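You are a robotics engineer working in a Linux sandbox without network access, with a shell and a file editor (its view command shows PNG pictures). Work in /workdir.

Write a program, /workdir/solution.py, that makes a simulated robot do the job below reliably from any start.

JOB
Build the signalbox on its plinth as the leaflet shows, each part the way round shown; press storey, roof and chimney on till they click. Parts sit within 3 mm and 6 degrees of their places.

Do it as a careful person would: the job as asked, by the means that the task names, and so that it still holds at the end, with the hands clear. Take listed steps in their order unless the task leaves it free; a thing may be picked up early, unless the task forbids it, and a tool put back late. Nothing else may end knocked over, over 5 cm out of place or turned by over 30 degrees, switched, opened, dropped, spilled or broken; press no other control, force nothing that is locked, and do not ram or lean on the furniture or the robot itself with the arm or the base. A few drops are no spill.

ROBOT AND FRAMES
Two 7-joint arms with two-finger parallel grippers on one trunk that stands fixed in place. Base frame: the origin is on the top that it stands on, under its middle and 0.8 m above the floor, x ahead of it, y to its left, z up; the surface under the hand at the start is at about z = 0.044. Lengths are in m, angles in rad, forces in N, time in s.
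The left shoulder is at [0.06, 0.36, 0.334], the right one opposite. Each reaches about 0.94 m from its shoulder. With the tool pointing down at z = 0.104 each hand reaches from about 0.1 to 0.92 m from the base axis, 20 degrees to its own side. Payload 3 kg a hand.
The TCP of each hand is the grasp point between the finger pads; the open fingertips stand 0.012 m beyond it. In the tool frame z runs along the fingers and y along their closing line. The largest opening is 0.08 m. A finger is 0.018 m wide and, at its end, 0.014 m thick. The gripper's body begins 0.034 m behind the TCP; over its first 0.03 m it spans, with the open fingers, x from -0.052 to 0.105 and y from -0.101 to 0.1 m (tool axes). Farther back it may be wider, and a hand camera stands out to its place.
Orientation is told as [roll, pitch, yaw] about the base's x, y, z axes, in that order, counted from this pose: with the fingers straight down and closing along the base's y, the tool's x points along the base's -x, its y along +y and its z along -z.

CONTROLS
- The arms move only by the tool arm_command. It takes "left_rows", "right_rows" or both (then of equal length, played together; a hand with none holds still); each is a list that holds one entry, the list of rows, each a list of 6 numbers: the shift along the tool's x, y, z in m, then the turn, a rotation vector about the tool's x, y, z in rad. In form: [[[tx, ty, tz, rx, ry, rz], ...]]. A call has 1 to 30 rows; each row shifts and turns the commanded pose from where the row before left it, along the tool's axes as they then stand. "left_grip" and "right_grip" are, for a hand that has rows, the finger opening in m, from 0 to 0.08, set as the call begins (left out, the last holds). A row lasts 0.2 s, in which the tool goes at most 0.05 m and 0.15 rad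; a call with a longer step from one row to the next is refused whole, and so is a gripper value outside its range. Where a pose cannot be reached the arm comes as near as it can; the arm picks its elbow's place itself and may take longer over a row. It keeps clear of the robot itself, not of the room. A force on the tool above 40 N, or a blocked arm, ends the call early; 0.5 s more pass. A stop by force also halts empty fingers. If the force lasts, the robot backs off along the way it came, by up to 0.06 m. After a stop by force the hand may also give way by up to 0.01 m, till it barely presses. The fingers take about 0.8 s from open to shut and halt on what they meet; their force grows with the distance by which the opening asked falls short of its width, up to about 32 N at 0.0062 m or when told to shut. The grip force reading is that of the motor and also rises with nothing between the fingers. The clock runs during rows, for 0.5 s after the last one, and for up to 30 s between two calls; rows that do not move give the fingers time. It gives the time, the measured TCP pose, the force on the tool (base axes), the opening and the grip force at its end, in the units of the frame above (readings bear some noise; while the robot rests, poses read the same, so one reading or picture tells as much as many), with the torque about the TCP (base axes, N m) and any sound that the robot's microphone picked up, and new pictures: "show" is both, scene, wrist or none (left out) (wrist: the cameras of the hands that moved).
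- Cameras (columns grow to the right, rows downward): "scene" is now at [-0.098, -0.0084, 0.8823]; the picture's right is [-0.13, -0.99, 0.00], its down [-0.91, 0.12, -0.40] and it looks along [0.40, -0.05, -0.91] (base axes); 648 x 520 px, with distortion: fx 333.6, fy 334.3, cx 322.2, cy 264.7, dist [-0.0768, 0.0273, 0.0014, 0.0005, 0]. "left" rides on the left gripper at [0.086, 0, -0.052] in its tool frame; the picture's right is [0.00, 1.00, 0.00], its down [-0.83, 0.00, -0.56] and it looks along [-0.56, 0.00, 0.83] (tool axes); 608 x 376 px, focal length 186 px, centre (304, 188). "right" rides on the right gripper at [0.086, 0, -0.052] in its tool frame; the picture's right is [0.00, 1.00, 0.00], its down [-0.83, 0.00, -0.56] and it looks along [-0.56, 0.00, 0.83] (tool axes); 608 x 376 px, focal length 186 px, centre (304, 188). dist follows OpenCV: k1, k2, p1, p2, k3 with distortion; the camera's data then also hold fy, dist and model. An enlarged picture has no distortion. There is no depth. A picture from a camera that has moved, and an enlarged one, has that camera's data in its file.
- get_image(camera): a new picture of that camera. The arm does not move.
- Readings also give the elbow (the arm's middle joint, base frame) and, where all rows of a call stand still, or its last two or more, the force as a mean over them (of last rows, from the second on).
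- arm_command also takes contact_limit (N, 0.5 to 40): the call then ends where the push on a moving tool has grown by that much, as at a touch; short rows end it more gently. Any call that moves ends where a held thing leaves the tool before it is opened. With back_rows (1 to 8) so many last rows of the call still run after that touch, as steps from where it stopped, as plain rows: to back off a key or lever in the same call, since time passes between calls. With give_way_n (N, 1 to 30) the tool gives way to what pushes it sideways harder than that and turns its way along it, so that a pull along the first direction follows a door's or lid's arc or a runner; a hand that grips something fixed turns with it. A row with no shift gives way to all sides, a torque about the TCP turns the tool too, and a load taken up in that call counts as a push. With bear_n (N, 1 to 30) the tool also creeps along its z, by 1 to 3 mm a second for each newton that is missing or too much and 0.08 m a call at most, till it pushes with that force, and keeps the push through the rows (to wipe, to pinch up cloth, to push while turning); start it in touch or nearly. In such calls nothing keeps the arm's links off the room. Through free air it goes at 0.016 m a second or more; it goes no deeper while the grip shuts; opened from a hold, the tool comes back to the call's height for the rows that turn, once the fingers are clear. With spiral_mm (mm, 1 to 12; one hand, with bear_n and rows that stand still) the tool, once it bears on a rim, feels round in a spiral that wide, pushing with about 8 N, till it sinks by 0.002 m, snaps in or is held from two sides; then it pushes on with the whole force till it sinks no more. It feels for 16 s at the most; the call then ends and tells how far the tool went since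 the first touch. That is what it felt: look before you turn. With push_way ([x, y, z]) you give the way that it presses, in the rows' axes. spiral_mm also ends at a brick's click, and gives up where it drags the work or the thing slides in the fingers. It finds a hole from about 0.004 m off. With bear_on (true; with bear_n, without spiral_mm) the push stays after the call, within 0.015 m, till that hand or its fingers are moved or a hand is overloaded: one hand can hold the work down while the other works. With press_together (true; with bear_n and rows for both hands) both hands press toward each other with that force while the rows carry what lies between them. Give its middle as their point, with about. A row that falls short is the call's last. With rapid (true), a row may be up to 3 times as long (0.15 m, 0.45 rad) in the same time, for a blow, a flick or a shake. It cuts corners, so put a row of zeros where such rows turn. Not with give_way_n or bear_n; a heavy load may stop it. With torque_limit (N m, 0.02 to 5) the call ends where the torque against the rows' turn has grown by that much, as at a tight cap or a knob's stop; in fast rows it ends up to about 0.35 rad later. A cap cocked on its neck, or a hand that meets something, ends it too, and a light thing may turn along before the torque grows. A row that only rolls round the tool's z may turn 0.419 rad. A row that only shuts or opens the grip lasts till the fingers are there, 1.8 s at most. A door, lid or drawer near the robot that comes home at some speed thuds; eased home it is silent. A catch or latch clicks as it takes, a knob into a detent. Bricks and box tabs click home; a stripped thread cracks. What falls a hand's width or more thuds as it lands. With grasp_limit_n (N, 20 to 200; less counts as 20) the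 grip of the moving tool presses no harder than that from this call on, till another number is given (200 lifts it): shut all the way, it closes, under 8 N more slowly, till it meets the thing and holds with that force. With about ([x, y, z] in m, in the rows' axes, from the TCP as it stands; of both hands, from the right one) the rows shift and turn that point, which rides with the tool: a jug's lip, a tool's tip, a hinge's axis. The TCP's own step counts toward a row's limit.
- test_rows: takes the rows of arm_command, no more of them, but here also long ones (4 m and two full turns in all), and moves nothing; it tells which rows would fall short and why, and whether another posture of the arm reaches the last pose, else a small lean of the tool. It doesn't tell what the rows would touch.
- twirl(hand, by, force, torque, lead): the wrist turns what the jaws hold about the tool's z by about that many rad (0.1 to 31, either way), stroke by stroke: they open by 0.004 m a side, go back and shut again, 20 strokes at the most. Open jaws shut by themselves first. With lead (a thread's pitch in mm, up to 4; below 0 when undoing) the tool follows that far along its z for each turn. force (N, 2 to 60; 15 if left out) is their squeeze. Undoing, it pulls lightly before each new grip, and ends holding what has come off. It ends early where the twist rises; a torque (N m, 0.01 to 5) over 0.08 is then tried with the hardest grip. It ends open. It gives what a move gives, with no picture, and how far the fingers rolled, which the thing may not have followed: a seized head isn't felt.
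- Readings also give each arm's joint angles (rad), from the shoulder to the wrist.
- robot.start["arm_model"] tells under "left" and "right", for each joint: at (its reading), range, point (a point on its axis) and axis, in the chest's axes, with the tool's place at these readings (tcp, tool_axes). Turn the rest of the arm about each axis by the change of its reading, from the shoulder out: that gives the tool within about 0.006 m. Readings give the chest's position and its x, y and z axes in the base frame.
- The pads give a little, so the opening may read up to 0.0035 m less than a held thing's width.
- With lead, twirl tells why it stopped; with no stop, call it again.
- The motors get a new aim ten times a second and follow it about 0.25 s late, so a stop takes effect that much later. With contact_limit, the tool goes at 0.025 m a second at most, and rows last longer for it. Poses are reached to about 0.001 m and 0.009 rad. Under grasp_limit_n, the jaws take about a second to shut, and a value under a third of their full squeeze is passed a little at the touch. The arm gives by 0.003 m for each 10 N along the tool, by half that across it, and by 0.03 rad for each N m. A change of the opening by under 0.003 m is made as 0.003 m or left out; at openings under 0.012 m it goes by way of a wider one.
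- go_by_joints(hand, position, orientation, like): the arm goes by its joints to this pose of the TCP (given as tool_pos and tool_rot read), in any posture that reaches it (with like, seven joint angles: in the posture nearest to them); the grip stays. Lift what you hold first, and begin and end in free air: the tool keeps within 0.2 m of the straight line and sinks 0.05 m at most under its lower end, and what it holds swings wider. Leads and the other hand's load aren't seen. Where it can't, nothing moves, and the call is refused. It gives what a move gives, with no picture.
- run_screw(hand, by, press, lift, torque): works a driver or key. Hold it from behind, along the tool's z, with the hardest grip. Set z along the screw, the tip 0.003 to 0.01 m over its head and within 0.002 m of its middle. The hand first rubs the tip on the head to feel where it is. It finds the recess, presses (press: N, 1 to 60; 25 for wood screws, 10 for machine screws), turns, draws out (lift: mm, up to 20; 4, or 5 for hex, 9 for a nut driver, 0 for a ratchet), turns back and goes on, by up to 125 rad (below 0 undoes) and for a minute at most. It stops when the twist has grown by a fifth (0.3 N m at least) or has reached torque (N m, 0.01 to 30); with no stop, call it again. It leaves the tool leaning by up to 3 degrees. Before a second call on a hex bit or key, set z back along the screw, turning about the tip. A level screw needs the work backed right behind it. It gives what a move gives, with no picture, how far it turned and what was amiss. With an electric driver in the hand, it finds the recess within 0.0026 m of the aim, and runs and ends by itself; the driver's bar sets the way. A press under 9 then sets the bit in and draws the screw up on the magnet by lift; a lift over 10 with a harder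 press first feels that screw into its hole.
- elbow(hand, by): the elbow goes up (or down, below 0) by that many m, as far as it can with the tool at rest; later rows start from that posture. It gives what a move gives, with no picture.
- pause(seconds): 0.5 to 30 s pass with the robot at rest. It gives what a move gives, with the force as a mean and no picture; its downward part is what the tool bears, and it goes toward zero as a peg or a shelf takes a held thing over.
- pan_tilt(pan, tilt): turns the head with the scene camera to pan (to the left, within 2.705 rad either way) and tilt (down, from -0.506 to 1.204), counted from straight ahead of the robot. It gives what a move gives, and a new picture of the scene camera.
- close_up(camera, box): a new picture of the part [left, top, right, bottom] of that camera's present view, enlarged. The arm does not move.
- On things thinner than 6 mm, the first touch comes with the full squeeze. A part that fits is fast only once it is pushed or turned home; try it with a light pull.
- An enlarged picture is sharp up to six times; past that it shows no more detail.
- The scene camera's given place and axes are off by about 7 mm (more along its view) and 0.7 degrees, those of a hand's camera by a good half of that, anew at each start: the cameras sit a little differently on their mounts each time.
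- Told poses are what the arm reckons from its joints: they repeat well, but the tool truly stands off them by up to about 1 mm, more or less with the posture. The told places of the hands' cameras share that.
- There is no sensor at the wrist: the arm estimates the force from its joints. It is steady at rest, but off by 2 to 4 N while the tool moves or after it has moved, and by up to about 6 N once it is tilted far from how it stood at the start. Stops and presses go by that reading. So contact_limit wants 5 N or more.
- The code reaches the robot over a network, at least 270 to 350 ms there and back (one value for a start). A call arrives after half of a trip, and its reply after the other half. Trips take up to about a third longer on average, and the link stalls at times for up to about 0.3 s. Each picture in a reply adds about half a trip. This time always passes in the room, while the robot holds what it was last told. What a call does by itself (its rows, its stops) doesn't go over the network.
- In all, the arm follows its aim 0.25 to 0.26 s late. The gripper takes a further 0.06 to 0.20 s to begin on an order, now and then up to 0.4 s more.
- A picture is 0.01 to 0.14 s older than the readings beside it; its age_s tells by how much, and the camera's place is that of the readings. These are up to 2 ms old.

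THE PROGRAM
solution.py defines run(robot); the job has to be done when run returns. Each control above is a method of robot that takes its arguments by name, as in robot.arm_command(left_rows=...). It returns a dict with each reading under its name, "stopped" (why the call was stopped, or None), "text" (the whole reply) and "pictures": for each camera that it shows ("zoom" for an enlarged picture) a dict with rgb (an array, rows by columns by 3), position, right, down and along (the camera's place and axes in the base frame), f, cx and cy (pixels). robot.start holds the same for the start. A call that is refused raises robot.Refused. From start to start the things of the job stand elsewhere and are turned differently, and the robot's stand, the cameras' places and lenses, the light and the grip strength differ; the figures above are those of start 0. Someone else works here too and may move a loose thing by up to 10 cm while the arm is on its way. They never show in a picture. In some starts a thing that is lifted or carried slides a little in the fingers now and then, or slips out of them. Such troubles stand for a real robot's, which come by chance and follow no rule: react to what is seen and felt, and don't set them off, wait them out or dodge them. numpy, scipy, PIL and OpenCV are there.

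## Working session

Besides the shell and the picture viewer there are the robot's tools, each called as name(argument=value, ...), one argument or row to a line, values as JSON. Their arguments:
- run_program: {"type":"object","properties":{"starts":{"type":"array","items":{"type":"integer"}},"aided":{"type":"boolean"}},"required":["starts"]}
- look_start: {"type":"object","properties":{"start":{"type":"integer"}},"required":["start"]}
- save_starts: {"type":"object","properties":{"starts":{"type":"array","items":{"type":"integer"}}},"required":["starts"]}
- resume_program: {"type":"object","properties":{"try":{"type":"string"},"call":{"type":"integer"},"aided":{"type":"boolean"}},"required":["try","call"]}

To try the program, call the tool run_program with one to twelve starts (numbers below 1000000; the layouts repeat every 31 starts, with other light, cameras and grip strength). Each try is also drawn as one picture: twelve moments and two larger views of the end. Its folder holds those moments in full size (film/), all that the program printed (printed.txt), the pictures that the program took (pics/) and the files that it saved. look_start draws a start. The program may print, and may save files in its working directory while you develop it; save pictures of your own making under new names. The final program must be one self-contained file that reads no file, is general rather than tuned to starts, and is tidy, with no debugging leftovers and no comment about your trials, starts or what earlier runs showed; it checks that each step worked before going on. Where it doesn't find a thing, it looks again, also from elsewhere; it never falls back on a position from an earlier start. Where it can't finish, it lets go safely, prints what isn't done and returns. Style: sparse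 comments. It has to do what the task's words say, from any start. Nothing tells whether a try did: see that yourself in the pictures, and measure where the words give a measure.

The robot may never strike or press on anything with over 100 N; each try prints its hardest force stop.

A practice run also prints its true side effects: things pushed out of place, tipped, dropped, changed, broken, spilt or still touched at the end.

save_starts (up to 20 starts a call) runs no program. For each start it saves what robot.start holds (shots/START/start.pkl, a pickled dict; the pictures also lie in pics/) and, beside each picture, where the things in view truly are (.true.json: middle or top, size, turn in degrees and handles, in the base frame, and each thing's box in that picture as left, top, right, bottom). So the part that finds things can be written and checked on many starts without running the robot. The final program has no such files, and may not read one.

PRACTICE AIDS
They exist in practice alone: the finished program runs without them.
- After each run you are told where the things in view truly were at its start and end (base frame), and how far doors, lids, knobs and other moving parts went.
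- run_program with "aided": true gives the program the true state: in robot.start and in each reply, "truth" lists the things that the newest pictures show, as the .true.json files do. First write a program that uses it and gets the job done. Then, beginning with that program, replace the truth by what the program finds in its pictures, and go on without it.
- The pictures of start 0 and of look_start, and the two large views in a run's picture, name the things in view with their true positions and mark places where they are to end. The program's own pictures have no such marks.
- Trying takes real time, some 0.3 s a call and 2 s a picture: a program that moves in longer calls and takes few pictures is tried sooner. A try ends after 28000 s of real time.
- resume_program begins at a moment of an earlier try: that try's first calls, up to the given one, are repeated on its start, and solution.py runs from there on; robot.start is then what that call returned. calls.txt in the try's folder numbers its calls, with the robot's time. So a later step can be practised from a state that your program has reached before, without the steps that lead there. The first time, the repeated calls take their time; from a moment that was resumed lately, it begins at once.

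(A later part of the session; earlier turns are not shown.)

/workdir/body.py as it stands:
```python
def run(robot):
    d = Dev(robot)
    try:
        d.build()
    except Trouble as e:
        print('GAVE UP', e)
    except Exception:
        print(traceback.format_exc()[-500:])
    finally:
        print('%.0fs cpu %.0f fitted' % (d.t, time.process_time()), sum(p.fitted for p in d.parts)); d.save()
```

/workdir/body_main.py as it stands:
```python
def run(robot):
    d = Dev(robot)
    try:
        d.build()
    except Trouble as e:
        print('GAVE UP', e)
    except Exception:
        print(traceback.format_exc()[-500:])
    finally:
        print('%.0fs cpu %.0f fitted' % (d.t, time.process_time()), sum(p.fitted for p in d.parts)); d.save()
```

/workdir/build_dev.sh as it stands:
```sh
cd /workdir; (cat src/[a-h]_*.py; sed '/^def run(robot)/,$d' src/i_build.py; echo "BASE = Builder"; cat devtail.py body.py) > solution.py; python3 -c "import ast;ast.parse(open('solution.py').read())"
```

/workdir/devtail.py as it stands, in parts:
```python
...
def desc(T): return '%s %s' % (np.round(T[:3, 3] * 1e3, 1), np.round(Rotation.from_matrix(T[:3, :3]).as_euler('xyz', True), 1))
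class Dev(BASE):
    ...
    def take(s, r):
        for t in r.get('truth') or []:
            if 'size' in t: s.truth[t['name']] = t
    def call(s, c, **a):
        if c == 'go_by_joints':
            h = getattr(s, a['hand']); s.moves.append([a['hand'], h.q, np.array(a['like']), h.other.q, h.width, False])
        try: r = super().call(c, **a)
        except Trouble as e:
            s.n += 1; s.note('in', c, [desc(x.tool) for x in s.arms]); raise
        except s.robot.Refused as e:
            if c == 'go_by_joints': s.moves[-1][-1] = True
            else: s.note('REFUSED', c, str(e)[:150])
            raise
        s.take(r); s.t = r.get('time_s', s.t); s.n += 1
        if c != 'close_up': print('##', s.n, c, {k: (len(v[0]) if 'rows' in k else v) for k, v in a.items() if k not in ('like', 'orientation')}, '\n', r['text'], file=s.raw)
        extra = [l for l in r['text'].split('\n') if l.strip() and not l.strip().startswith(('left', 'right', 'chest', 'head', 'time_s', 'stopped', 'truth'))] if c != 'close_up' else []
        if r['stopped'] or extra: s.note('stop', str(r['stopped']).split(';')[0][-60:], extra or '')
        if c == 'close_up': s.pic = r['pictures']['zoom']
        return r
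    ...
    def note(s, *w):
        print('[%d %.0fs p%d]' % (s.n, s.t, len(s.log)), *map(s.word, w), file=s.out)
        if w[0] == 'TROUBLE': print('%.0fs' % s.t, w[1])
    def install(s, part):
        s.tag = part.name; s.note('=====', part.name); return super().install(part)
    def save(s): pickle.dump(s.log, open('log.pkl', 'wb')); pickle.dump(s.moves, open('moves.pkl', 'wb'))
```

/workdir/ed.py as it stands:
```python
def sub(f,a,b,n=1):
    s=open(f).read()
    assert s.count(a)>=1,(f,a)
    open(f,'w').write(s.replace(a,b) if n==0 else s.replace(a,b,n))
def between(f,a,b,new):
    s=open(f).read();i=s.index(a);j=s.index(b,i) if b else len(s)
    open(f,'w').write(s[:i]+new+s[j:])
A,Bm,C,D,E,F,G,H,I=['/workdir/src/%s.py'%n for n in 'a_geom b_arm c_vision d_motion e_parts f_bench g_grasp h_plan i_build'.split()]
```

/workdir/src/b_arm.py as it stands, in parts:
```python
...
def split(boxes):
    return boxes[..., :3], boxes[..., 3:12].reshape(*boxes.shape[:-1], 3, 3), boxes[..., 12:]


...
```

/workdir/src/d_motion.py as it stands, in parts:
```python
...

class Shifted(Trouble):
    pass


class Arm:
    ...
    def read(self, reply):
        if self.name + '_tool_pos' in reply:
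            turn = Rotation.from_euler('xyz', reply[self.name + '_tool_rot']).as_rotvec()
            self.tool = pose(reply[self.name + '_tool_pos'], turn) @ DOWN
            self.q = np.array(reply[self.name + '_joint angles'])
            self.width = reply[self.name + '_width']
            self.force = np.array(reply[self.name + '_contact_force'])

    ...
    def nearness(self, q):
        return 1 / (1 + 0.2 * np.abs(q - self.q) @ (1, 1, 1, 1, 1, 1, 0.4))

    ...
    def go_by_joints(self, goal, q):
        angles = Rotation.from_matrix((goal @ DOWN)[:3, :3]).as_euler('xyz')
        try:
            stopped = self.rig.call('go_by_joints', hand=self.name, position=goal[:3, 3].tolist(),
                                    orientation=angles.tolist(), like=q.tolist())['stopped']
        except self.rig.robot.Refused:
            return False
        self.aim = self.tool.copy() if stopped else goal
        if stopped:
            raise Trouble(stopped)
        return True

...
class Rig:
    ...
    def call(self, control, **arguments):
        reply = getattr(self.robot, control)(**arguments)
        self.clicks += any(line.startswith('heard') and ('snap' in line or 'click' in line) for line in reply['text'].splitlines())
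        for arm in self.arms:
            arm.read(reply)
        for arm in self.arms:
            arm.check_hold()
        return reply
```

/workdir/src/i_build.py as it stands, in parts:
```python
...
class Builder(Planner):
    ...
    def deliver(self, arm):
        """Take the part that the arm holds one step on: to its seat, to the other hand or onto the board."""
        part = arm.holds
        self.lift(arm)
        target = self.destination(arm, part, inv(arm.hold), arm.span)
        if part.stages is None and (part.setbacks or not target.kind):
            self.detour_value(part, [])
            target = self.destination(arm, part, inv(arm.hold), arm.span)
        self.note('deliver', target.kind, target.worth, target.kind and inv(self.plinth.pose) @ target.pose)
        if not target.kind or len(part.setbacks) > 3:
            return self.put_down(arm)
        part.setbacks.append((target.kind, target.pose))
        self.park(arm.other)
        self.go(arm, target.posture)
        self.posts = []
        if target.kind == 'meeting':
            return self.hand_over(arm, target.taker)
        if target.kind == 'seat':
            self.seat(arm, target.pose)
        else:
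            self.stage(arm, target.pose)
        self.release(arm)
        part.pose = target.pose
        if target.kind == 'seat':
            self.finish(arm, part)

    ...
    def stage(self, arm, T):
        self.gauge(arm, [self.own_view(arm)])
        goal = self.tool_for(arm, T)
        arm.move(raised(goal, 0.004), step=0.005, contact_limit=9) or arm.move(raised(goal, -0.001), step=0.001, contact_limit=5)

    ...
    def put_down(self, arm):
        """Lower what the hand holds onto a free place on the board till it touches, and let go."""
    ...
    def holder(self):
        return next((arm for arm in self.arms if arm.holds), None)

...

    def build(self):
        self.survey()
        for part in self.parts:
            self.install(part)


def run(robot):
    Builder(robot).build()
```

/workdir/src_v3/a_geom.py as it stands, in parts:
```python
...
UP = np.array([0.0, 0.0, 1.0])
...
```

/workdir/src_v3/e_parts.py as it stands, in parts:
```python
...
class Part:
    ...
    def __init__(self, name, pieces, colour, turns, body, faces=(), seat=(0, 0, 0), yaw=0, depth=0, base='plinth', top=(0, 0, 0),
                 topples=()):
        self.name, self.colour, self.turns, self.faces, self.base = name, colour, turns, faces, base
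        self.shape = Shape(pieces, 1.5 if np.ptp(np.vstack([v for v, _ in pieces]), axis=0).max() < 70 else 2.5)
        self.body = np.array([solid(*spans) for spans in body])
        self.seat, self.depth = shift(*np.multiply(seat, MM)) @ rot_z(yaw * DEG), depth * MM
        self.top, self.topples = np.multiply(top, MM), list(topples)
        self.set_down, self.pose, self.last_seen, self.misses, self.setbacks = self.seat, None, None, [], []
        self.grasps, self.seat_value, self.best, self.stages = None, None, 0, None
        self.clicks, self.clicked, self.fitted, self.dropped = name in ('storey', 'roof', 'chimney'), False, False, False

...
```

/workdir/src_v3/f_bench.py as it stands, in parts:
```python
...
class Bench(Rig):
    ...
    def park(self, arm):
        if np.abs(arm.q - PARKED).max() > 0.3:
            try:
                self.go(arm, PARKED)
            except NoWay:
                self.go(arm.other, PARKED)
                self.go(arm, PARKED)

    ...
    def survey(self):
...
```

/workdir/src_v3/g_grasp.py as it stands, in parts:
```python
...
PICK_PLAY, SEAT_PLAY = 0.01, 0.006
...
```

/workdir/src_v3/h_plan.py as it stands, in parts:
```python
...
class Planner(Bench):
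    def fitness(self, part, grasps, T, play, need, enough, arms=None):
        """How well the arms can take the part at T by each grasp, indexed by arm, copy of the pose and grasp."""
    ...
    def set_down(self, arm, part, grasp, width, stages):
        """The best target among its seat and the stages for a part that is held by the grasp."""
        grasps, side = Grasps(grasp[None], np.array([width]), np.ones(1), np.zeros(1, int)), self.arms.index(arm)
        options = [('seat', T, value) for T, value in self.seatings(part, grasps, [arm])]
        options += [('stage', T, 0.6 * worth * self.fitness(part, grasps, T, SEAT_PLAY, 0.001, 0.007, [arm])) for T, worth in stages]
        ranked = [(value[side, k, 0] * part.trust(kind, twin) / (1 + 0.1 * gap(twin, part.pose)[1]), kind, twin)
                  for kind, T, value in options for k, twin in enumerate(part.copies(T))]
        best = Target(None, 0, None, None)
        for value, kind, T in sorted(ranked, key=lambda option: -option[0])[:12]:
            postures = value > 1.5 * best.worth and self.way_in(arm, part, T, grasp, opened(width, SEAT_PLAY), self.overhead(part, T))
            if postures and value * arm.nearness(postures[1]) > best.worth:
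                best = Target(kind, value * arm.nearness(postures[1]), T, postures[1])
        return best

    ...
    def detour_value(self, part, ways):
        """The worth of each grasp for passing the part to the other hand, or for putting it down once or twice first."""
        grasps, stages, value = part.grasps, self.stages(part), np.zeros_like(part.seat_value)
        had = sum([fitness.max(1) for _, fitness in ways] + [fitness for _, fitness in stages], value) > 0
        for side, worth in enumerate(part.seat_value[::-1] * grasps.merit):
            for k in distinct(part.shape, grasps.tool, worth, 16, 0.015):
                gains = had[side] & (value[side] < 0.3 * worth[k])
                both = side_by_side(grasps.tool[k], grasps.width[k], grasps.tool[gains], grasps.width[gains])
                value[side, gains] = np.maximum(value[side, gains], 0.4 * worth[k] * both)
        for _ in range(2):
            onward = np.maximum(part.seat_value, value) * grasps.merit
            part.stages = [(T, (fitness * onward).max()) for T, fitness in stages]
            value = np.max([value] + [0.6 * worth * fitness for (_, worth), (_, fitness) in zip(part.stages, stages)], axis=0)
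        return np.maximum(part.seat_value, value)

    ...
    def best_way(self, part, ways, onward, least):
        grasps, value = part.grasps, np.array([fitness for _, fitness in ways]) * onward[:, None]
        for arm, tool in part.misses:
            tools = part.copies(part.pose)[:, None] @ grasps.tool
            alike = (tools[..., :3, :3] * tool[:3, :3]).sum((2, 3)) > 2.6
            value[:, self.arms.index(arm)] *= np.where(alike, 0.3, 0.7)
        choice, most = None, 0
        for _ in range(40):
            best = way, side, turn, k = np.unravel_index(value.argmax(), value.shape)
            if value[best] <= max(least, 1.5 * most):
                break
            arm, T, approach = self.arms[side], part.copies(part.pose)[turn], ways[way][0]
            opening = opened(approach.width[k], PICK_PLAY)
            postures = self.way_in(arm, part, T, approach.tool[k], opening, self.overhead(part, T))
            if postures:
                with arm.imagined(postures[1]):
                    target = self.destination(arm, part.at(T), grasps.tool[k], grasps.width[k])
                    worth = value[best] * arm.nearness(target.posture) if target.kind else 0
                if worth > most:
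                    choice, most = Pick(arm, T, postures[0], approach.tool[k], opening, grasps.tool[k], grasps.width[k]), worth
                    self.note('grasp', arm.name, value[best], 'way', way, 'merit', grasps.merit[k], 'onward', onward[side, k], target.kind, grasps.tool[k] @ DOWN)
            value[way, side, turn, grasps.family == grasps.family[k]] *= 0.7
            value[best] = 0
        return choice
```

```bash
cd /workdir && grep -c search runs/020*/notes.txt | tr '\n' ' '; grep -h -B2 -A3 search runs/020*/notes.txt | cut -c1-190 | head -30; python3 - <<'E'
import re,glob,numpy as np
for f in sorted(glob.glob('/workdir/runs/020*/notes.txt')):
    t=open(f).read();o=[]
    for n,p,e in re.findall(r'survey ([a-z ]+) \[([^\]]*)\] \[[^\]]*\] off truth \[([^\]]*)\]',t):
        m=re.search(r'found '+n+r' \[([^\]]*)\]',t);e=np.array(e.split(),float)
        if np.linalg.norm(e)>4: o.append((n,'survey err',e.tolist()))
        if m and np.linalg.norm(np.array(m.group(1).split(),float)-np.array(p.split(),float))>8: o.append((n,p,m.group(1)))
    print(f[14:25],o)
E
```

```text
runs/020_start36/notes.txt:0 runs/020_start38/notes.txt:0 runs/020_start39/notes.txt:1 runs/020_start41/notes.txt:0 runs/020_start45/notes.txt:0 runs/020_start46/notes.txt:0 runs/020_start51/notes.txt:0 runs/020_start61/notes.txt:0 [628 1498s p153] stop None ['stops so far: 1']
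[630 1501s p154] stop None ['stops so far: 1']
[631 1501s p155] search stairs [[ 0.4  -0.04  0.06]
 [ 0.44 -0.04  0.06]] [0.31 0.11] [399.5 -42.3  29.2] [ -4.4   4.3 -86.5]
[632 1509s p155] stop None ['stops so far: 1']
[633 1512s p155] stop None ['stops so far: 1']
020_start36 []
020_start38 []
020_start39 []
020_start41 []
020_start45 []
020_start46 []
020_start51 []
020_start61 []
```

```bash
cd /workdir && pkill -f t4.py; cat > e1.py <<'E'
from ed import *
sub(H,"worth = value[best] * arm.nearness(target.posture) if target.kind else 0","worth = value[best] / onward[side, k] * target.worth")
sub(H,"if value[best] <= max(least, 1.5 * most):","if value[best] <= max(least, 1.8 * most):")
sub(H,"0.6 * worth * self.fitness(part, grasps, T, SEAT_PLAY, 0.001, 0.007, [arm])","part.patience * worth * self.fitness(part, grasps, T, SEAT_PLAY, 0.001, 0.007, [arm])")
sub(H,"[0.6 * worth * fitness for","[part.patience * worth * fitness for")
sub(E,"self.grasps, self.seat_value, self.best, self.stages = None, None, 0, None","self.grasps, self.seat_value, self.best, self.stages, self.patience = None, None, 0, None, 0.6")
sub(I,"""            self.stage(arm, target.pose)
""","""            self.stage(arm, target.pose)
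            part.patience *= 0.7
""")
sub(D,"""        reply = getattr(self.robot, control)(**arguments)
""","""        try:
            reply = getattr(self.robot, control)(**arguments)
        except self.robot.Refused as refusal:
            raise Declined(str(refusal)) from None
""")
sub(D,"        except self.rig.robot.Refused:\n","        except Declined:\n")
sub(D,"class Shifted(Trouble):","class Declined(Trouble):\n    pass\n\n\nclass Shifted(Trouble):")
between(I,"    def build(self):","def run(robot):",'''    def build(self):
        for _ in range(2):
            with contextlib.suppress(Trouble):
                self.survey()
                break
        else:
            self.survey()
        for part in self.parts:
            self.install(part)

    def withdraw(self):
        """Put down whatever is still held, and take both hands away from the work."""
        for _ in range(3):
            with contextlib.suppress(Trouble):
                if self.holder():
                    self.put_down(self.holder())
            for arm in self.arms:
                with contextlib.suppress(Trouble):
                    if not arm.holds:
                        self.park(arm)


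''')
s=open(I).read();s=s[:s.index('def run(robot):')]+'''def run(robot):
    builder = Builder(robot)
    try:
        builder.build()
    except Trouble as trouble:
        print('Stopped, since %s.' % trouble)
    finally:
        builder.withdraw()
    missing = [part.name for part in builder.parts if not part.fitted]
    print('Not in place: %s.' % ', '.join(missing) if missing else 'The signalbox is built.')
''';open(I,'w').write(s)
s=open('devtail.py').read()
a=s.index("        except Trouble as e:\n            s.n += 1");b=s.index("        s.take(r); s.t =")
s=s[:a]+'''        except Declined as e:
            if c == 'go_by_joints': s.moves[-1][-1] = True
            else: s.note('REFUSED', c, str(e)[:150])
            raise
        except Trouble as e:
            s.n += 1; s.note('in', c, [desc(x.tool) for x in s.arms]); raise
'''+s[b:]
s=s.replace("('left', 'right', 'chest', 'head', 'time_s', 'stopped', 'truth'))]","('left_', 'right_', 'left joints', 'right joints', 'chest', 'head', 'time_s', 'stopped', 'truth', 'stops so far'))]")
s=s.replace("        if w[0] == 'TROUBLE': print('%.0fs' % s.t, w[1])","        if w[0] == 'TROUBLE' and len(s.brief) < 4: s.brief.append(1); print('%.0fs' % s.t, w[1])")
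open('devtail.py','w').write(s)
open('body_main.py','w').write('''def run(robot):
    import resource
    d = Dev(robot)
    try:
        d.build()
    except Trouble as e:
        print('GAVE UP', e)
    except Exception:
        print(traceback.format_exc()[-500:])
    finally:
        try: d.withdraw()
        finally: print('%.0fs cpu %.0f mem %d fitted' % (d.t, time.process_time(), resource.getrusage(0).ru_maxrss / 1e3), sum(p.fitted for p in d.parts)); d.save()
''')
E
python3 e1.py; cp body_main.py body.py; sh build_dev.sh; OMP_NUM_THREADS=1 python3 t4.py "[8]" stairs & OMP_NUM_THREADS=1 python3 t4.py "[15,10]" stairs; wait
```

```text
8 stair L0.017>st R0.14>m+F@0.30>se [21s]
15 stair R0.0085F>st L0.16>st L0.16>st L0.16>st [24s]
10 stair R0.17>st L0.13>se**NOWAY [13s]
```

run_program(
  starts=[96,100,103,108,110,112],
  aided=true,
)

```text
start 96: the program ran to its end; ended at 1012 s after 501 calls; force stops 0; side effects: none; picture: runs/023_start96/film.png
truly, at the start (base frame, m): long blind wall middle [0.497, 0.26, 0.044], turned -90.0 degrees; short blind wall middle [0.407, 0.26, 0.044], turned -90.0 degrees; door wall middle [0.362, 0.26, 0.044], turned -90.0 degrees; window wall middle [0.452, 0.26, 0.044], turned -90.0 degrees; plank floor middle [0.189, 0.273, 0.019], turned 41.0 degrees; lever frame middle [0.261, 0.053, 0.034], turned -45.0 degrees; black model heater middle [0.257, -0.31, 0.036], turned -90.0 degrees; green staircase middle [0.179, -0.016, 0.039], turned 132.0 degrees; glazed storey middle [0.159, 0.142, 0.036], turned 172.0 degrees; slate roof middle [0.197, -0.19, 0.029], turned 11.0 degrees; brick chimney middle [0.322, -0.307, 0.022], turned -1.0 degrees; tied bundle of pipes middle [0.577, -0.117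, 0.072], turned -90.0 degrees; pipe with the small wire loop middle [0.613, -0.105, 0.071], turned -90.0 degrees; yellow wagon middle [0.594, -0.122, 0.04], turned -90.0 degrees; leaflet middle [0.44, -0.257, 0.147], turned -90.0 degrees; model yard hut middle [0.691, -0.086, 0.075], turned -90.0 degrees
truly, at the end (base frame, m): long blind wall middle [0.456, 0.08, 0.054], turned -90.0 degrees; short blind wall middle [0.43, 0.028, 0.054], turned -180.0 degrees; door wall middle [0.43, 0.132, 0.054], turned -180.0 degrees; window wall middle [0.404, 0.08, 0.054], turned -90.0 degrees; plank floor middle [0.43, 0.08, 0.088], turned -90.0 degrees; lever frame middle [0.422, 0.073, 0.108], turned -90.0 degrees; black model heater middle [0.442, 0.116, 0.11], turned -81.0 degrees; green staircase middle [0.425, 0.007, 0.056], turned -90.0 degrees; glazed storey middle [0.43, 0.08, 0.116], turned -90.0 degrees; slate roof middle [0.43, 0.08, 0.157], turned -90.0 degrees; brick chimney middle [0.431, 0.11, 0.185], turned -1.0 degrees
truly, parts that move: yellow wagon fourth wheelset turns from 0 (shut) to 360 (open) degrees: -0 at the start, -0 to -0 on the way, -0 at the end; yellow wagon third wheelset turns from 0 (shut) to 360 (open) degrees: -0 at the start, -0 to -0 on the way, -0 at the end; servo push rod turns from 0 (shut) to 80 (open) degrees: 0 at the start, 0 to 0 on the way, 0 at the end; bucket link turns from 0 (shut) to 80 (open) degrees: 0 at the start, 0 to 0 on the way, 0 at the end; servo horn turns from 0 (shut) to 80 (open) degrees: -0 at the start, -0 to -0 on the way, -0 at the end; bucket rocker turns from 0 (shut) to 80 (open) degrees: -0 at the start, -0 to -0 on the way, -0 at the end; digger stick turns from 0 (shut) to 28 (open) degrees: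 -0 at the start, -0 to -0 on the way, -0 at the end; lifting hook turns from 0 (shut) to 70 (open) degrees: -0 at the start, -0 to -0 on the way, -0 at the end
1012s cpu 120 mem 725 fitted 11

start 100: the program ran to its end; ended at 1135 s after 569 calls; force stops 0; side effects: none; picture: runs/023_start100/film.png
truly, at the start (base frame, m): long blind wall middle [0.497, 0.26, 0.044], turned -90.0 degrees; short blind wall middle [0.407, 0.26, 0.044], turned -90.0 degrees; door wall middle [0.362, 0.26, 0.044], turned -90.0 degrees; window wall middle [0.452, 0.26, 0.044], turned -90.0 degrees; plank floor middle [0.234, 0.328, 0.023], turned -117.0 degrees; lever frame middle [0.174, -0.213, 0.02], turned -56.0 degrees; black model heater middle [0.257, -0.31, 0.036], turned -90.0 degrees; green staircase middle [0.167, 0.159, 0.032], turned 149.0 degrees; glazed storey middle [0.316, 0.148, 0.042], turned 107.0 degrees; slate roof middle [0.188, -0.049, 0.028], turned 6.0 degrees; brick chimney middle [0.307, -0.26, 0.022], turned -168.0 degrees; tied bundle of pipes middle [0.577, -0.117, 0.072], turned -90.0 degrees; leaflet middle [0.44, -0.257, 0.147], turned -90.0 degrees; pipe with the small wire loop middle [0.613, -0.105, 0.071], turned -90.0 degrees; yellow wagon middle [0.594, -0.122, 0.04], turned -90.0 degrees; bucket link middle [0.594, -0.403, 0.173], turned to 0.0 degrees (shut 0.0, open 80.0)
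truly, at the end (base frame, m): long blind wall middle [0.456, 0.08, 0.054], turned -90.0 degrees; short blind wall middle [0.43, 0.028, 0.054], turned -180.0 degrees; door wall middle [0.43, 0.132, 0.054], turned -180.0 degrees; window wall middle [0.404, 0.08, 0.054], turned -90.0 degrees; plank floor middle [0.43, 0.081, 0.088], turned -90.0 degrees; lever frame middle [0.422, 0.074, 0.108], turned -90.0 degrees; black model heater middle [0.442, 0.117, 0.11], turned -88.0 degrees; green staircase middle [0.425, 0.007, 0.056], turned -90.0 degrees; glazed storey middle [0.43, 0.081, 0.116], turned -90.0 degrees; slate roof middle [0.43, 0.081, 0.157], turned -90.0 degrees; brick chimney middle [0.43, 0.111, 0.185], turned 0.0 degrees
truly, parts that move: bucket link turns from 0 (shut) to 80 (open) degrees: 0 at the start, 0 to 0 on the way, 0 at the end; digger stick turns from 0 (shut) to 28 (open) degrees: -0 at the start, -0 to -0 on the way, -0 at the end; yellow wagon fourth wheelset turns from 0 (shut) to 360 (open) degrees: -0 at the start, -0 to -0 on the way, -0 at the end; servo push rod turns from 0 (shut) to 80 (open) degrees: 0 at the start, 0 to 0 on the way, 0 at the end; servo horn turns from 0 (shut) to 80 (open) degrees: -0 at the start, -0 to -0 on the way, -0 at the end; lifting hook turns from 0 (shut) to 70 (open) degrees: -0 at the start, -0 to -0 on the way, -0 at the end; digger coupler turns from 0 (shut) to 22 (open) degrees: -0 at the start, -0 to -0 on the way, -0 at the end; stick push rod turns from 0 (shut) to 80 (open) degrees: 0 at the start, 0 to 0 on the way, 0 at the end
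1135s cpu 121 mem 754 fitted 11

start 103: the program ran to its end; ended at 1223 s after 536 calls; force stops 6, the hardest at 49 N; side effects: none; picture: runs/023_start103/film.png
truly, at the start (base frame, m): long blind wall middle [0.447, 0.31, 0.044], turned -90.0 degrees; short blind wall middle [0.357, 0.31, 0.044], turned -90.0 degrees; door wall middle [0.312, 0.31, 0.044], turned -90.0 degrees; window wall middle [0.402, 0.31, 0.044], turned -90.0 degrees; plank floor middle [0.246, 0.365, 0.023], turned -113.0 degrees; lever frame middle [0.249, -0.106, 0.034], turned -47.0 degrees; black model heater middle [0.207, -0.26, 0.036], turned -90.0 degrees; green staircase middle [0.1, 0.058, 0.032], turned -38.0 degrees; glazed storey middle [0.239, 0.163, 0.042], turned 122.0 degrees; slate roof middle [0.219, 0.002, 0.031], turned -90.0 degrees; brick chimney middle [0.258, -0.29, 0.022], turned 89.0 degrees; pipe with the small wire loop middle [0.563, -0.055, 0.071], turned -90.0 degrees; tied bundle of pipes middle [0.527, -0.067, 0.072], turned -90.0 degrees; model yard hut middle [0.641, -0.036, 0.075], turned -90.0 degrees; yellow wagon middle [0.544, -0.072, 0.04], turned -90.0 degrees; model goods shed middle [0.705, -0.101, 0.085], turned -90.0 degrees
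truly, at the end (base frame, m): long blind wall middle [0.406, 0.13, 0.054], turned -90.0 degrees; short blind wall middle [0.379, 0.078, 0.054], turned 180.0 degrees; door wall middle [0.38, 0.182, 0.054], turned 180.0 degrees; window wall middle [0.354, 0.13, 0.054], turned -90.0 degrees; plank floor middle [0.379, 0.13, 0.088], turned -90.0 degrees; lever frame middle [0.306, 0.162, 0.034], turned 100.0 degrees; black model heater middle [0.39, 0.166, 0.11], turned -81.0 degrees; green staircase middle [0.1, 0.058, 0.032], turned -38.0 degrees; glazed storey middle [0.243, 0.228, 0.042], turned 118.0 degrees; slate roof middle [0.219, 0.002, 0.031], turned -90.0 degrees; brick chimney middle [0.258, -0.289, 0.022], turned 89.0 degrees
truly, parts that move: yellow wagon fourth wheelset turns from 0 (shut) to 360 (open) degrees: -0 at the start, -0 to -0 on the way, -0 at the end; digger stick turns from 0 (shut) to 28 (open) degrees: -0 at the start, -0 to -0 on the way, -0 at the end; bucket link turns from 0 (shut) to 80 (open) degrees: 0 at the start, 0 to 0 on the way, 0 at the end; bucket rocker turns from 0 (shut) to 80 (open) degrees: -0 at the start, -0 to -0 on the way, -0 at the end; lifting hook turns from 0 (shut) to 70 (open) degrees: -0 at the start, -0 to -0 on the way, -0 at the end; digger coupler turns from 0 (shut) to 22 (open) degrees: -0 at the start, -0 to -0 on the way, -0 at the end; yellow wagon third wheelset turns from 0 (shut) to 360 (open) degrees: -0 at the start, -0 to -0 on the way, -0 at the end; brown carton left bottom flap turns from 90 (shut) to 0 (open) degrees: 0 at the start, 0 to 0 on the way, 0 at the end
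598s the lever frame shifted in the fingers
753s the lever frame does not go into its place
765s the lever frame slipped out of the fingers
998s the fingers met something on the way to the lever frame
GAVE UP the lever frame would not go into its place
1223s cpu 241 mem 855 fitted 6

start 108: the program ran to its end; ended at 1385 s after 659 calls; force stops 0; side effects: none; picture: runs/023_start108/film.png
truly, at the start (base frame, m): long blind wall middle [0.497, 0.26, 0.044], turned -90.0 degrees; short blind wall middle [0.407, 0.26, 0.044], turned -90.0 degrees; door wall middle [0.362, 0.26, 0.044], turned -90.0 degrees; window wall middle [0.452, 0.26, 0.044], turned -90.0 degrees; plank floor middle [0.256, 0.289, 0.023], turned 25.0 degrees; lever frame middle [0.171, -0.189, 0.006], turned -63.0 degrees; black model heater middle [0.279, -0.459, 0.036], turned 18.0 degrees; green staircase middle [0.184, -0.302, 0.032], turned -179.0 degrees; glazed storey middle [0.163, 0.106, 0.036], turned 24.0 degrees; slate roof middle [0.232, -0.058, 0.031], turned 124.0 degrees; brick chimney middle [0.258, -0.389, 0.022], turned 22.0 degrees; stick push rod middle [0.655, -0.417, 0.261], turned to 0.0 degrees (shut 0.0, open 80.0); digger stick middle [0.629, -0.412, 0.229], turned to -0.0 degrees (shut 0.0, open 28.0); servo horn middle [0.626, -0.425, 0.238], turned to -0.0 degrees (shut 0.0, open 80.0); tied bundle of pipes middle [0.577, -0.116, 0.072], turned -90.0 degrees; servo push rod middle [0.612, -0.422, 0.214], turned to 0.0 degrees (shut 0.0, open 80.0)
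truly, at the end (base frame, m): long blind wall middle [0.455, 0.08, 0.054], turned -90.0 degrees; short blind wall middle [0.429, 0.028, 0.054], turned -180.0 degrees; door wall middle [0.429, 0.133, 0.054], turned -180.0 degrees; window wall middle [0.403, 0.08, 0.054], turned -90.0 degrees; plank floor middle [0.43, 0.081, 0.088], turned -90.0 degrees; lever frame middle [0.421, 0.075, 0.108], turned -90.0 degrees; black model heater middle [0.441, 0.117, 0.11], turned -18.0 degrees; green staircase middle [0.425, 0.007, 0.056], turned -90.0 degrees; glazed storey middle [0.43, 0.081, 0.116], turned -90.0 degrees; slate roof middle [0.43, 0.081, 0.157], turned -90.0 degrees; brick chimney middle [0.43, 0.111, 0.185], turned -90.0 degrees
truly, parts that move: stick push rod turns from 0 (shut) to 80 (open) degrees: 0 at the start, 0 to 0 on the way, 0 at the end; digger stick turns from 0 (shut) to 28 (open) degrees: -0 at the start, -0 to -0 on the way, -0 at the end; servo horn turns from 0 (shut) to 80 (open) degrees: -0 at the start, -0 to -0 on the way, -0 at the end; servo push rod turns from 0 (shut) to 80 (open) degrees: 0 at the start, 0 to 0 on the way, 0 at the end; yellow wagon fourth wheelset turns from 0 (shut) to 360 (open) degrees: -0 at the start, -0 to -0 on the way, -0 at the end; bucket link turns from 0 (shut) to 80 (open) degrees: 0 at the start, 0 to 0 on the way, 0 at the end; bucket rocker turns from 0 (shut) to 80 (open) degrees: -0 at the start, -0 to -0 on the way, -0 at the end; digger coupler turns from 0 (shut) to 22 (open) degrees: -0 at the start, -0 to -0 on the way, -0 at the end
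752s stopped (left hand): the arm was blocked (arm near the other arm); the commanded pose is now the measured one
1038s the chimney slipped out of the fingers
1184s the fingers met something on the way to the stairs
1385s cpu 247 mem 767 fitted 11

start 110: the program ran to its end; ended at 1045 s after 444 calls; force stops 0; side effects: sb chimney is still touched; picture: runs/023_start110/film.png
truly, at the start (base frame, m): long blind wall middle [0.447, 0.31, 0.044], turned -90.0 degrees; short blind wall middle [0.357, 0.31, 0.044], turned -90.0 degrees; door wall middle [0.312, 0.31, 0.044], turned -90.0 degrees; window wall middle [0.402, 0.31, 0.044], turned -90.0 degrees; plank floor middle [0.248, 0.36, 0.023], turned 79.0 degrees; lever frame middle [0.253, -0.116, 0.034], turned 128.0 degrees; black model heater middle [0.207, -0.26, 0.036], turned -90.0 degrees; green staircase middle [0.122, -0.011, 0.032], turned -163.0 degrees; glazed storey middle [0.26, 0.169, 0.042], turned -5.0 degrees; slate roof middle [0.115, -0.162, 0.021], turned 81.0 degrees; brick chimney middle [0.262, -0.386, 0.022], turned 54.0 degrees; tied bundle of pipes middle [0.527, -0.067, 0.072], turned -90.0 degrees; pipe with the small wire loop middle [0.563, -0.055, 0.071], turned -90.0 degrees; model yard hut middle [0.641, -0.036, 0.075], turned -90.0 degrees; yellow wagon middle [0.544, -0.072, 0.04], turned -90.0 degrees; model goods shed middle [0.705, -0.101, 0.085], turned -90.0 degrees
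truly, at the end (base frame, m): long blind wall middle [0.405, 0.129, 0.054], turned 90.0 degrees; short blind wall middle [0.379, 0.078, 0.054], turned -180.0 degrees; door wall middle [0.379, 0.182, 0.054], turned -180.0 degrees; window wall middle [0.353, 0.129, 0.054], turned -90.0 degrees; plank floor middle [0.38, 0.13, 0.088], turned -90.0 degrees; lever frame middle [0.371, 0.124, 0.108], turned 90.0 degrees; green staircase middle [0.122, -0.011, 0.032], turned -163.0 degrees; glazed storey middle [0.38, 0.13, 0.116], turned -90.0 degrees; slate roof middle [0.38, 0.13, 0.157], turned -90.0 degrees; brick chimney middle [0.267, -0.385, 0.043], turned -9.0 degrees; leaflet middle [0.393, -0.209, 0.147], turned -89.0 degrees; pipe with the wire sling middle [0.539, -0.373, 0.092], turned -90.0 degrees; red wagon middle [0.544, -0.375, 0.04], turned -90.0 degrees; red wagon second wheelset middle [0.544, -0.438, 0.024], turned to 0.0 degrees (shut 0.0, open 360.0); red wagon first wheelset middle [0.544, -0.491, 0.024], turned to 0.0 degrees (shut 0.0, open 360.0); red wagon fourth wheelset middle [0.544, -0.262, 0.024], turned to 0.0 degrees (shut 0.0, open 360.0)
truly, parts that move: yellow wagon fourth wheelset turns from 0 (shut) to 360 (open) degrees: -0 at the start, -0 to -0 on the way, -0 at the end; stick push rod turns from 0 (shut) to 80 (open) degrees: 0 at the start, 0 to 0 on the way, 0 at the end; digger stick turns from 0 (shut) to 28 (open) degrees: -0 at the start, -0 to -0 on the way, -0 at the end; stick servo horn turns from 0 (shut) to 80 (open) degrees: -0 at the start, -0 to -0 on the way, -0 at the end; bucket link turns from 0 (shut) to 80 (open) degrees: 0 at the start, 0 to 0 on the way, 0 at the end; servo push rod turns from 0 (shut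) to 80 (open) degrees: 0 at the start, 0 to 0 on the way, 0 at the end; bucket rocker turns from 0 (shut) to 80 (open) degrees: -0 at the start, -0 to -0 on the way, -0 at the end; yellow wagon third wheelset turns from 0 (shut) to 360 (open) degrees: -0 at the start, -0 to -0 on the way, -0 at the end
923s no free way for the right arm
923s no free way for the right arm
923s no free way for the right arm
923s no free way for the right arm
GAVE UP the chimney would not go into its place
923s cpu 288 mem 866 fitted 9

start 112: the program ran to its end; ended at 1039 s after 510 calls; force stops 0; side effects: none; picture: runs/023_start112/film.png
truly, at the start (base frame, m): long blind wall middle [0.497, 0.26, 0.044], turned -90.0 degrees; short blind wall middle [0.407, 0.26, 0.044], turned -90.0 degrees; door wall middle [0.362, 0.26, 0.044], turned -90.0 degrees; window wall middle [0.452, 0.26, 0.044], turned -90.0 degrees; plank floor middle [0.231, 0.288, 0.023], turned 42.0 degrees; lever frame middle [0.163, 0.045, 0.02], turned 29.0 degrees; black model heater middle [0.257, -0.31, 0.036], turned -90.0 degrees; green staircase middle [0.215, -0.255, 0.046], turned -114.0 degrees; glazed storey middle [0.3, 0.151, 0.042], turned -137.0 degrees; slate roof middle [0.26, -0.094, 0.031], turned -175.0 degrees; brick chimney middle [0.233, -0.356, 0.022], turned 100.0 degrees; tied bundle of pipes middle [0.577, -0.116, 0.072], turned -90.0 degrees; pipe with the small wire loop middle [0.613, -0.105, 0.071], turned -90.0 degrees; yellow wagon middle [0.594, -0.122, 0.04], turned -90.0 degrees; model yard hut middle [0.691, -0.086, 0.075], turned -90.0 degrees; yellow wagon fourth wheelset middle [0.594, -0.009, 0.024], turned to -0.0 degrees (shut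 0.0, open 360.0)
truly, at the end (base frame, m): long blind wall middle [0.456, 0.08, 0.054], turned -90.0 degrees; short blind wall middle [0.43, 0.028, 0.054], turned 180.0 degrees; door wall middle [0.43, 0.132, 0.054], turned 180.0 degrees; window wall middle [0.403, 0.08, 0.054], turned -90.0 degrees; plank floor middle [0.429, 0.08, 0.088], turned -90.0 degrees; lever frame middle [0.42, 0.074, 0.108], turned 90.0 degrees; black model heater middle [0.44, 0.116, 0.11], turned -71.0 degrees; green staircase middle [0.425, 0.007, 0.056], turned -90.0 degrees; glazed storey middle [0.429, 0.08, 0.116], turned -90.0 degrees; slate roof middle [0.429, 0.08, 0.157], turned -90.0 degrees; brick chimney middle [0.429, 0.11, 0.185], turned 180.0 degrees
truly, parts that move: yellow wagon fourth wheelset turns from 0 (shut) to 360 (open) degrees: -0 at the start, -0 to -0 on the way, -0 at the end; bucket link turns from 0 (shut) to 80 (open) degrees: 0 at the start, 0 to 0 on the way, 0 at the end; bucket rocker turns from 0 (shut) to 80 (open) degrees: -0 at the start, -0 to -0 on the way, -0 at the end; digger stick turns from 0 (shut) to 28 (open) degrees: -0 at the start, -0 to -0 on the way, -0 at the end; lifting hook turns from 0 (shut) to 70 (open) degrees: -0 at the start, -0 to -0 on the way, -0 at the end; digger coupler turns from 0 (shut) to 22 (open) degrees: -0 at the start, -0 to -0 on the way, -0 at the end; yellow wagon third wheelset turns from 0 (shut) to 360 (open) degrees: -0 at the start, -0 to -0 on the way, -0 at the end
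1039s cpu 142 mem 749 fitted 11
```

```bash
cd /workdir; ls; ls runs | tail -20; wc -l src/*.py
```

```text
body.py
body_drop.py
body_main.py
build_dev.sh
cal.pkl
cal19.py
calib_dev.py
dbg.py
dev.py
devhead.py
devtail.py
e1.py
ed.py
fix19.pkl
gbj.pkl
lg.py
lib0.py
m19.py
m_plinth.py
mkresume.py
mont.py
o0.txt
o1.txt
o2.txt
off.py
pics
probeD.pkl
rawq.py
runs
short.pkl
shots
solution.py
src
src_v1
src_v2
src_v3
start0
summ.py
t.py
t2.py
t3.py
t4.py
t5.py
t6.py
t7.py
t8.py
t9.py
tp.pkl
v
v1.py
v2.py
v3.py
v4.py
v5.py
v6.py
v7.py
v8.py
v9.py
017_start40
018_start40
019_start33
019_start40
020_start36
020_start38
020_start39
020_start41
020_start45
020_start46
020_start51
020_start61
021_start40
022_start36
023_start100
023_start103
023_start108
023_start110
023_start112
023_start96
   201 src/a_geom.py
   198 src/b_arm.py
   347 src/c_vision.py
   316 src/d_motion.py
   171 src/e_parts.py
   309 src/f_bench.py
   103 src/g_grasp.py
   188 src/h_plan.py
   332 src/i_build.py
  2165 total
```

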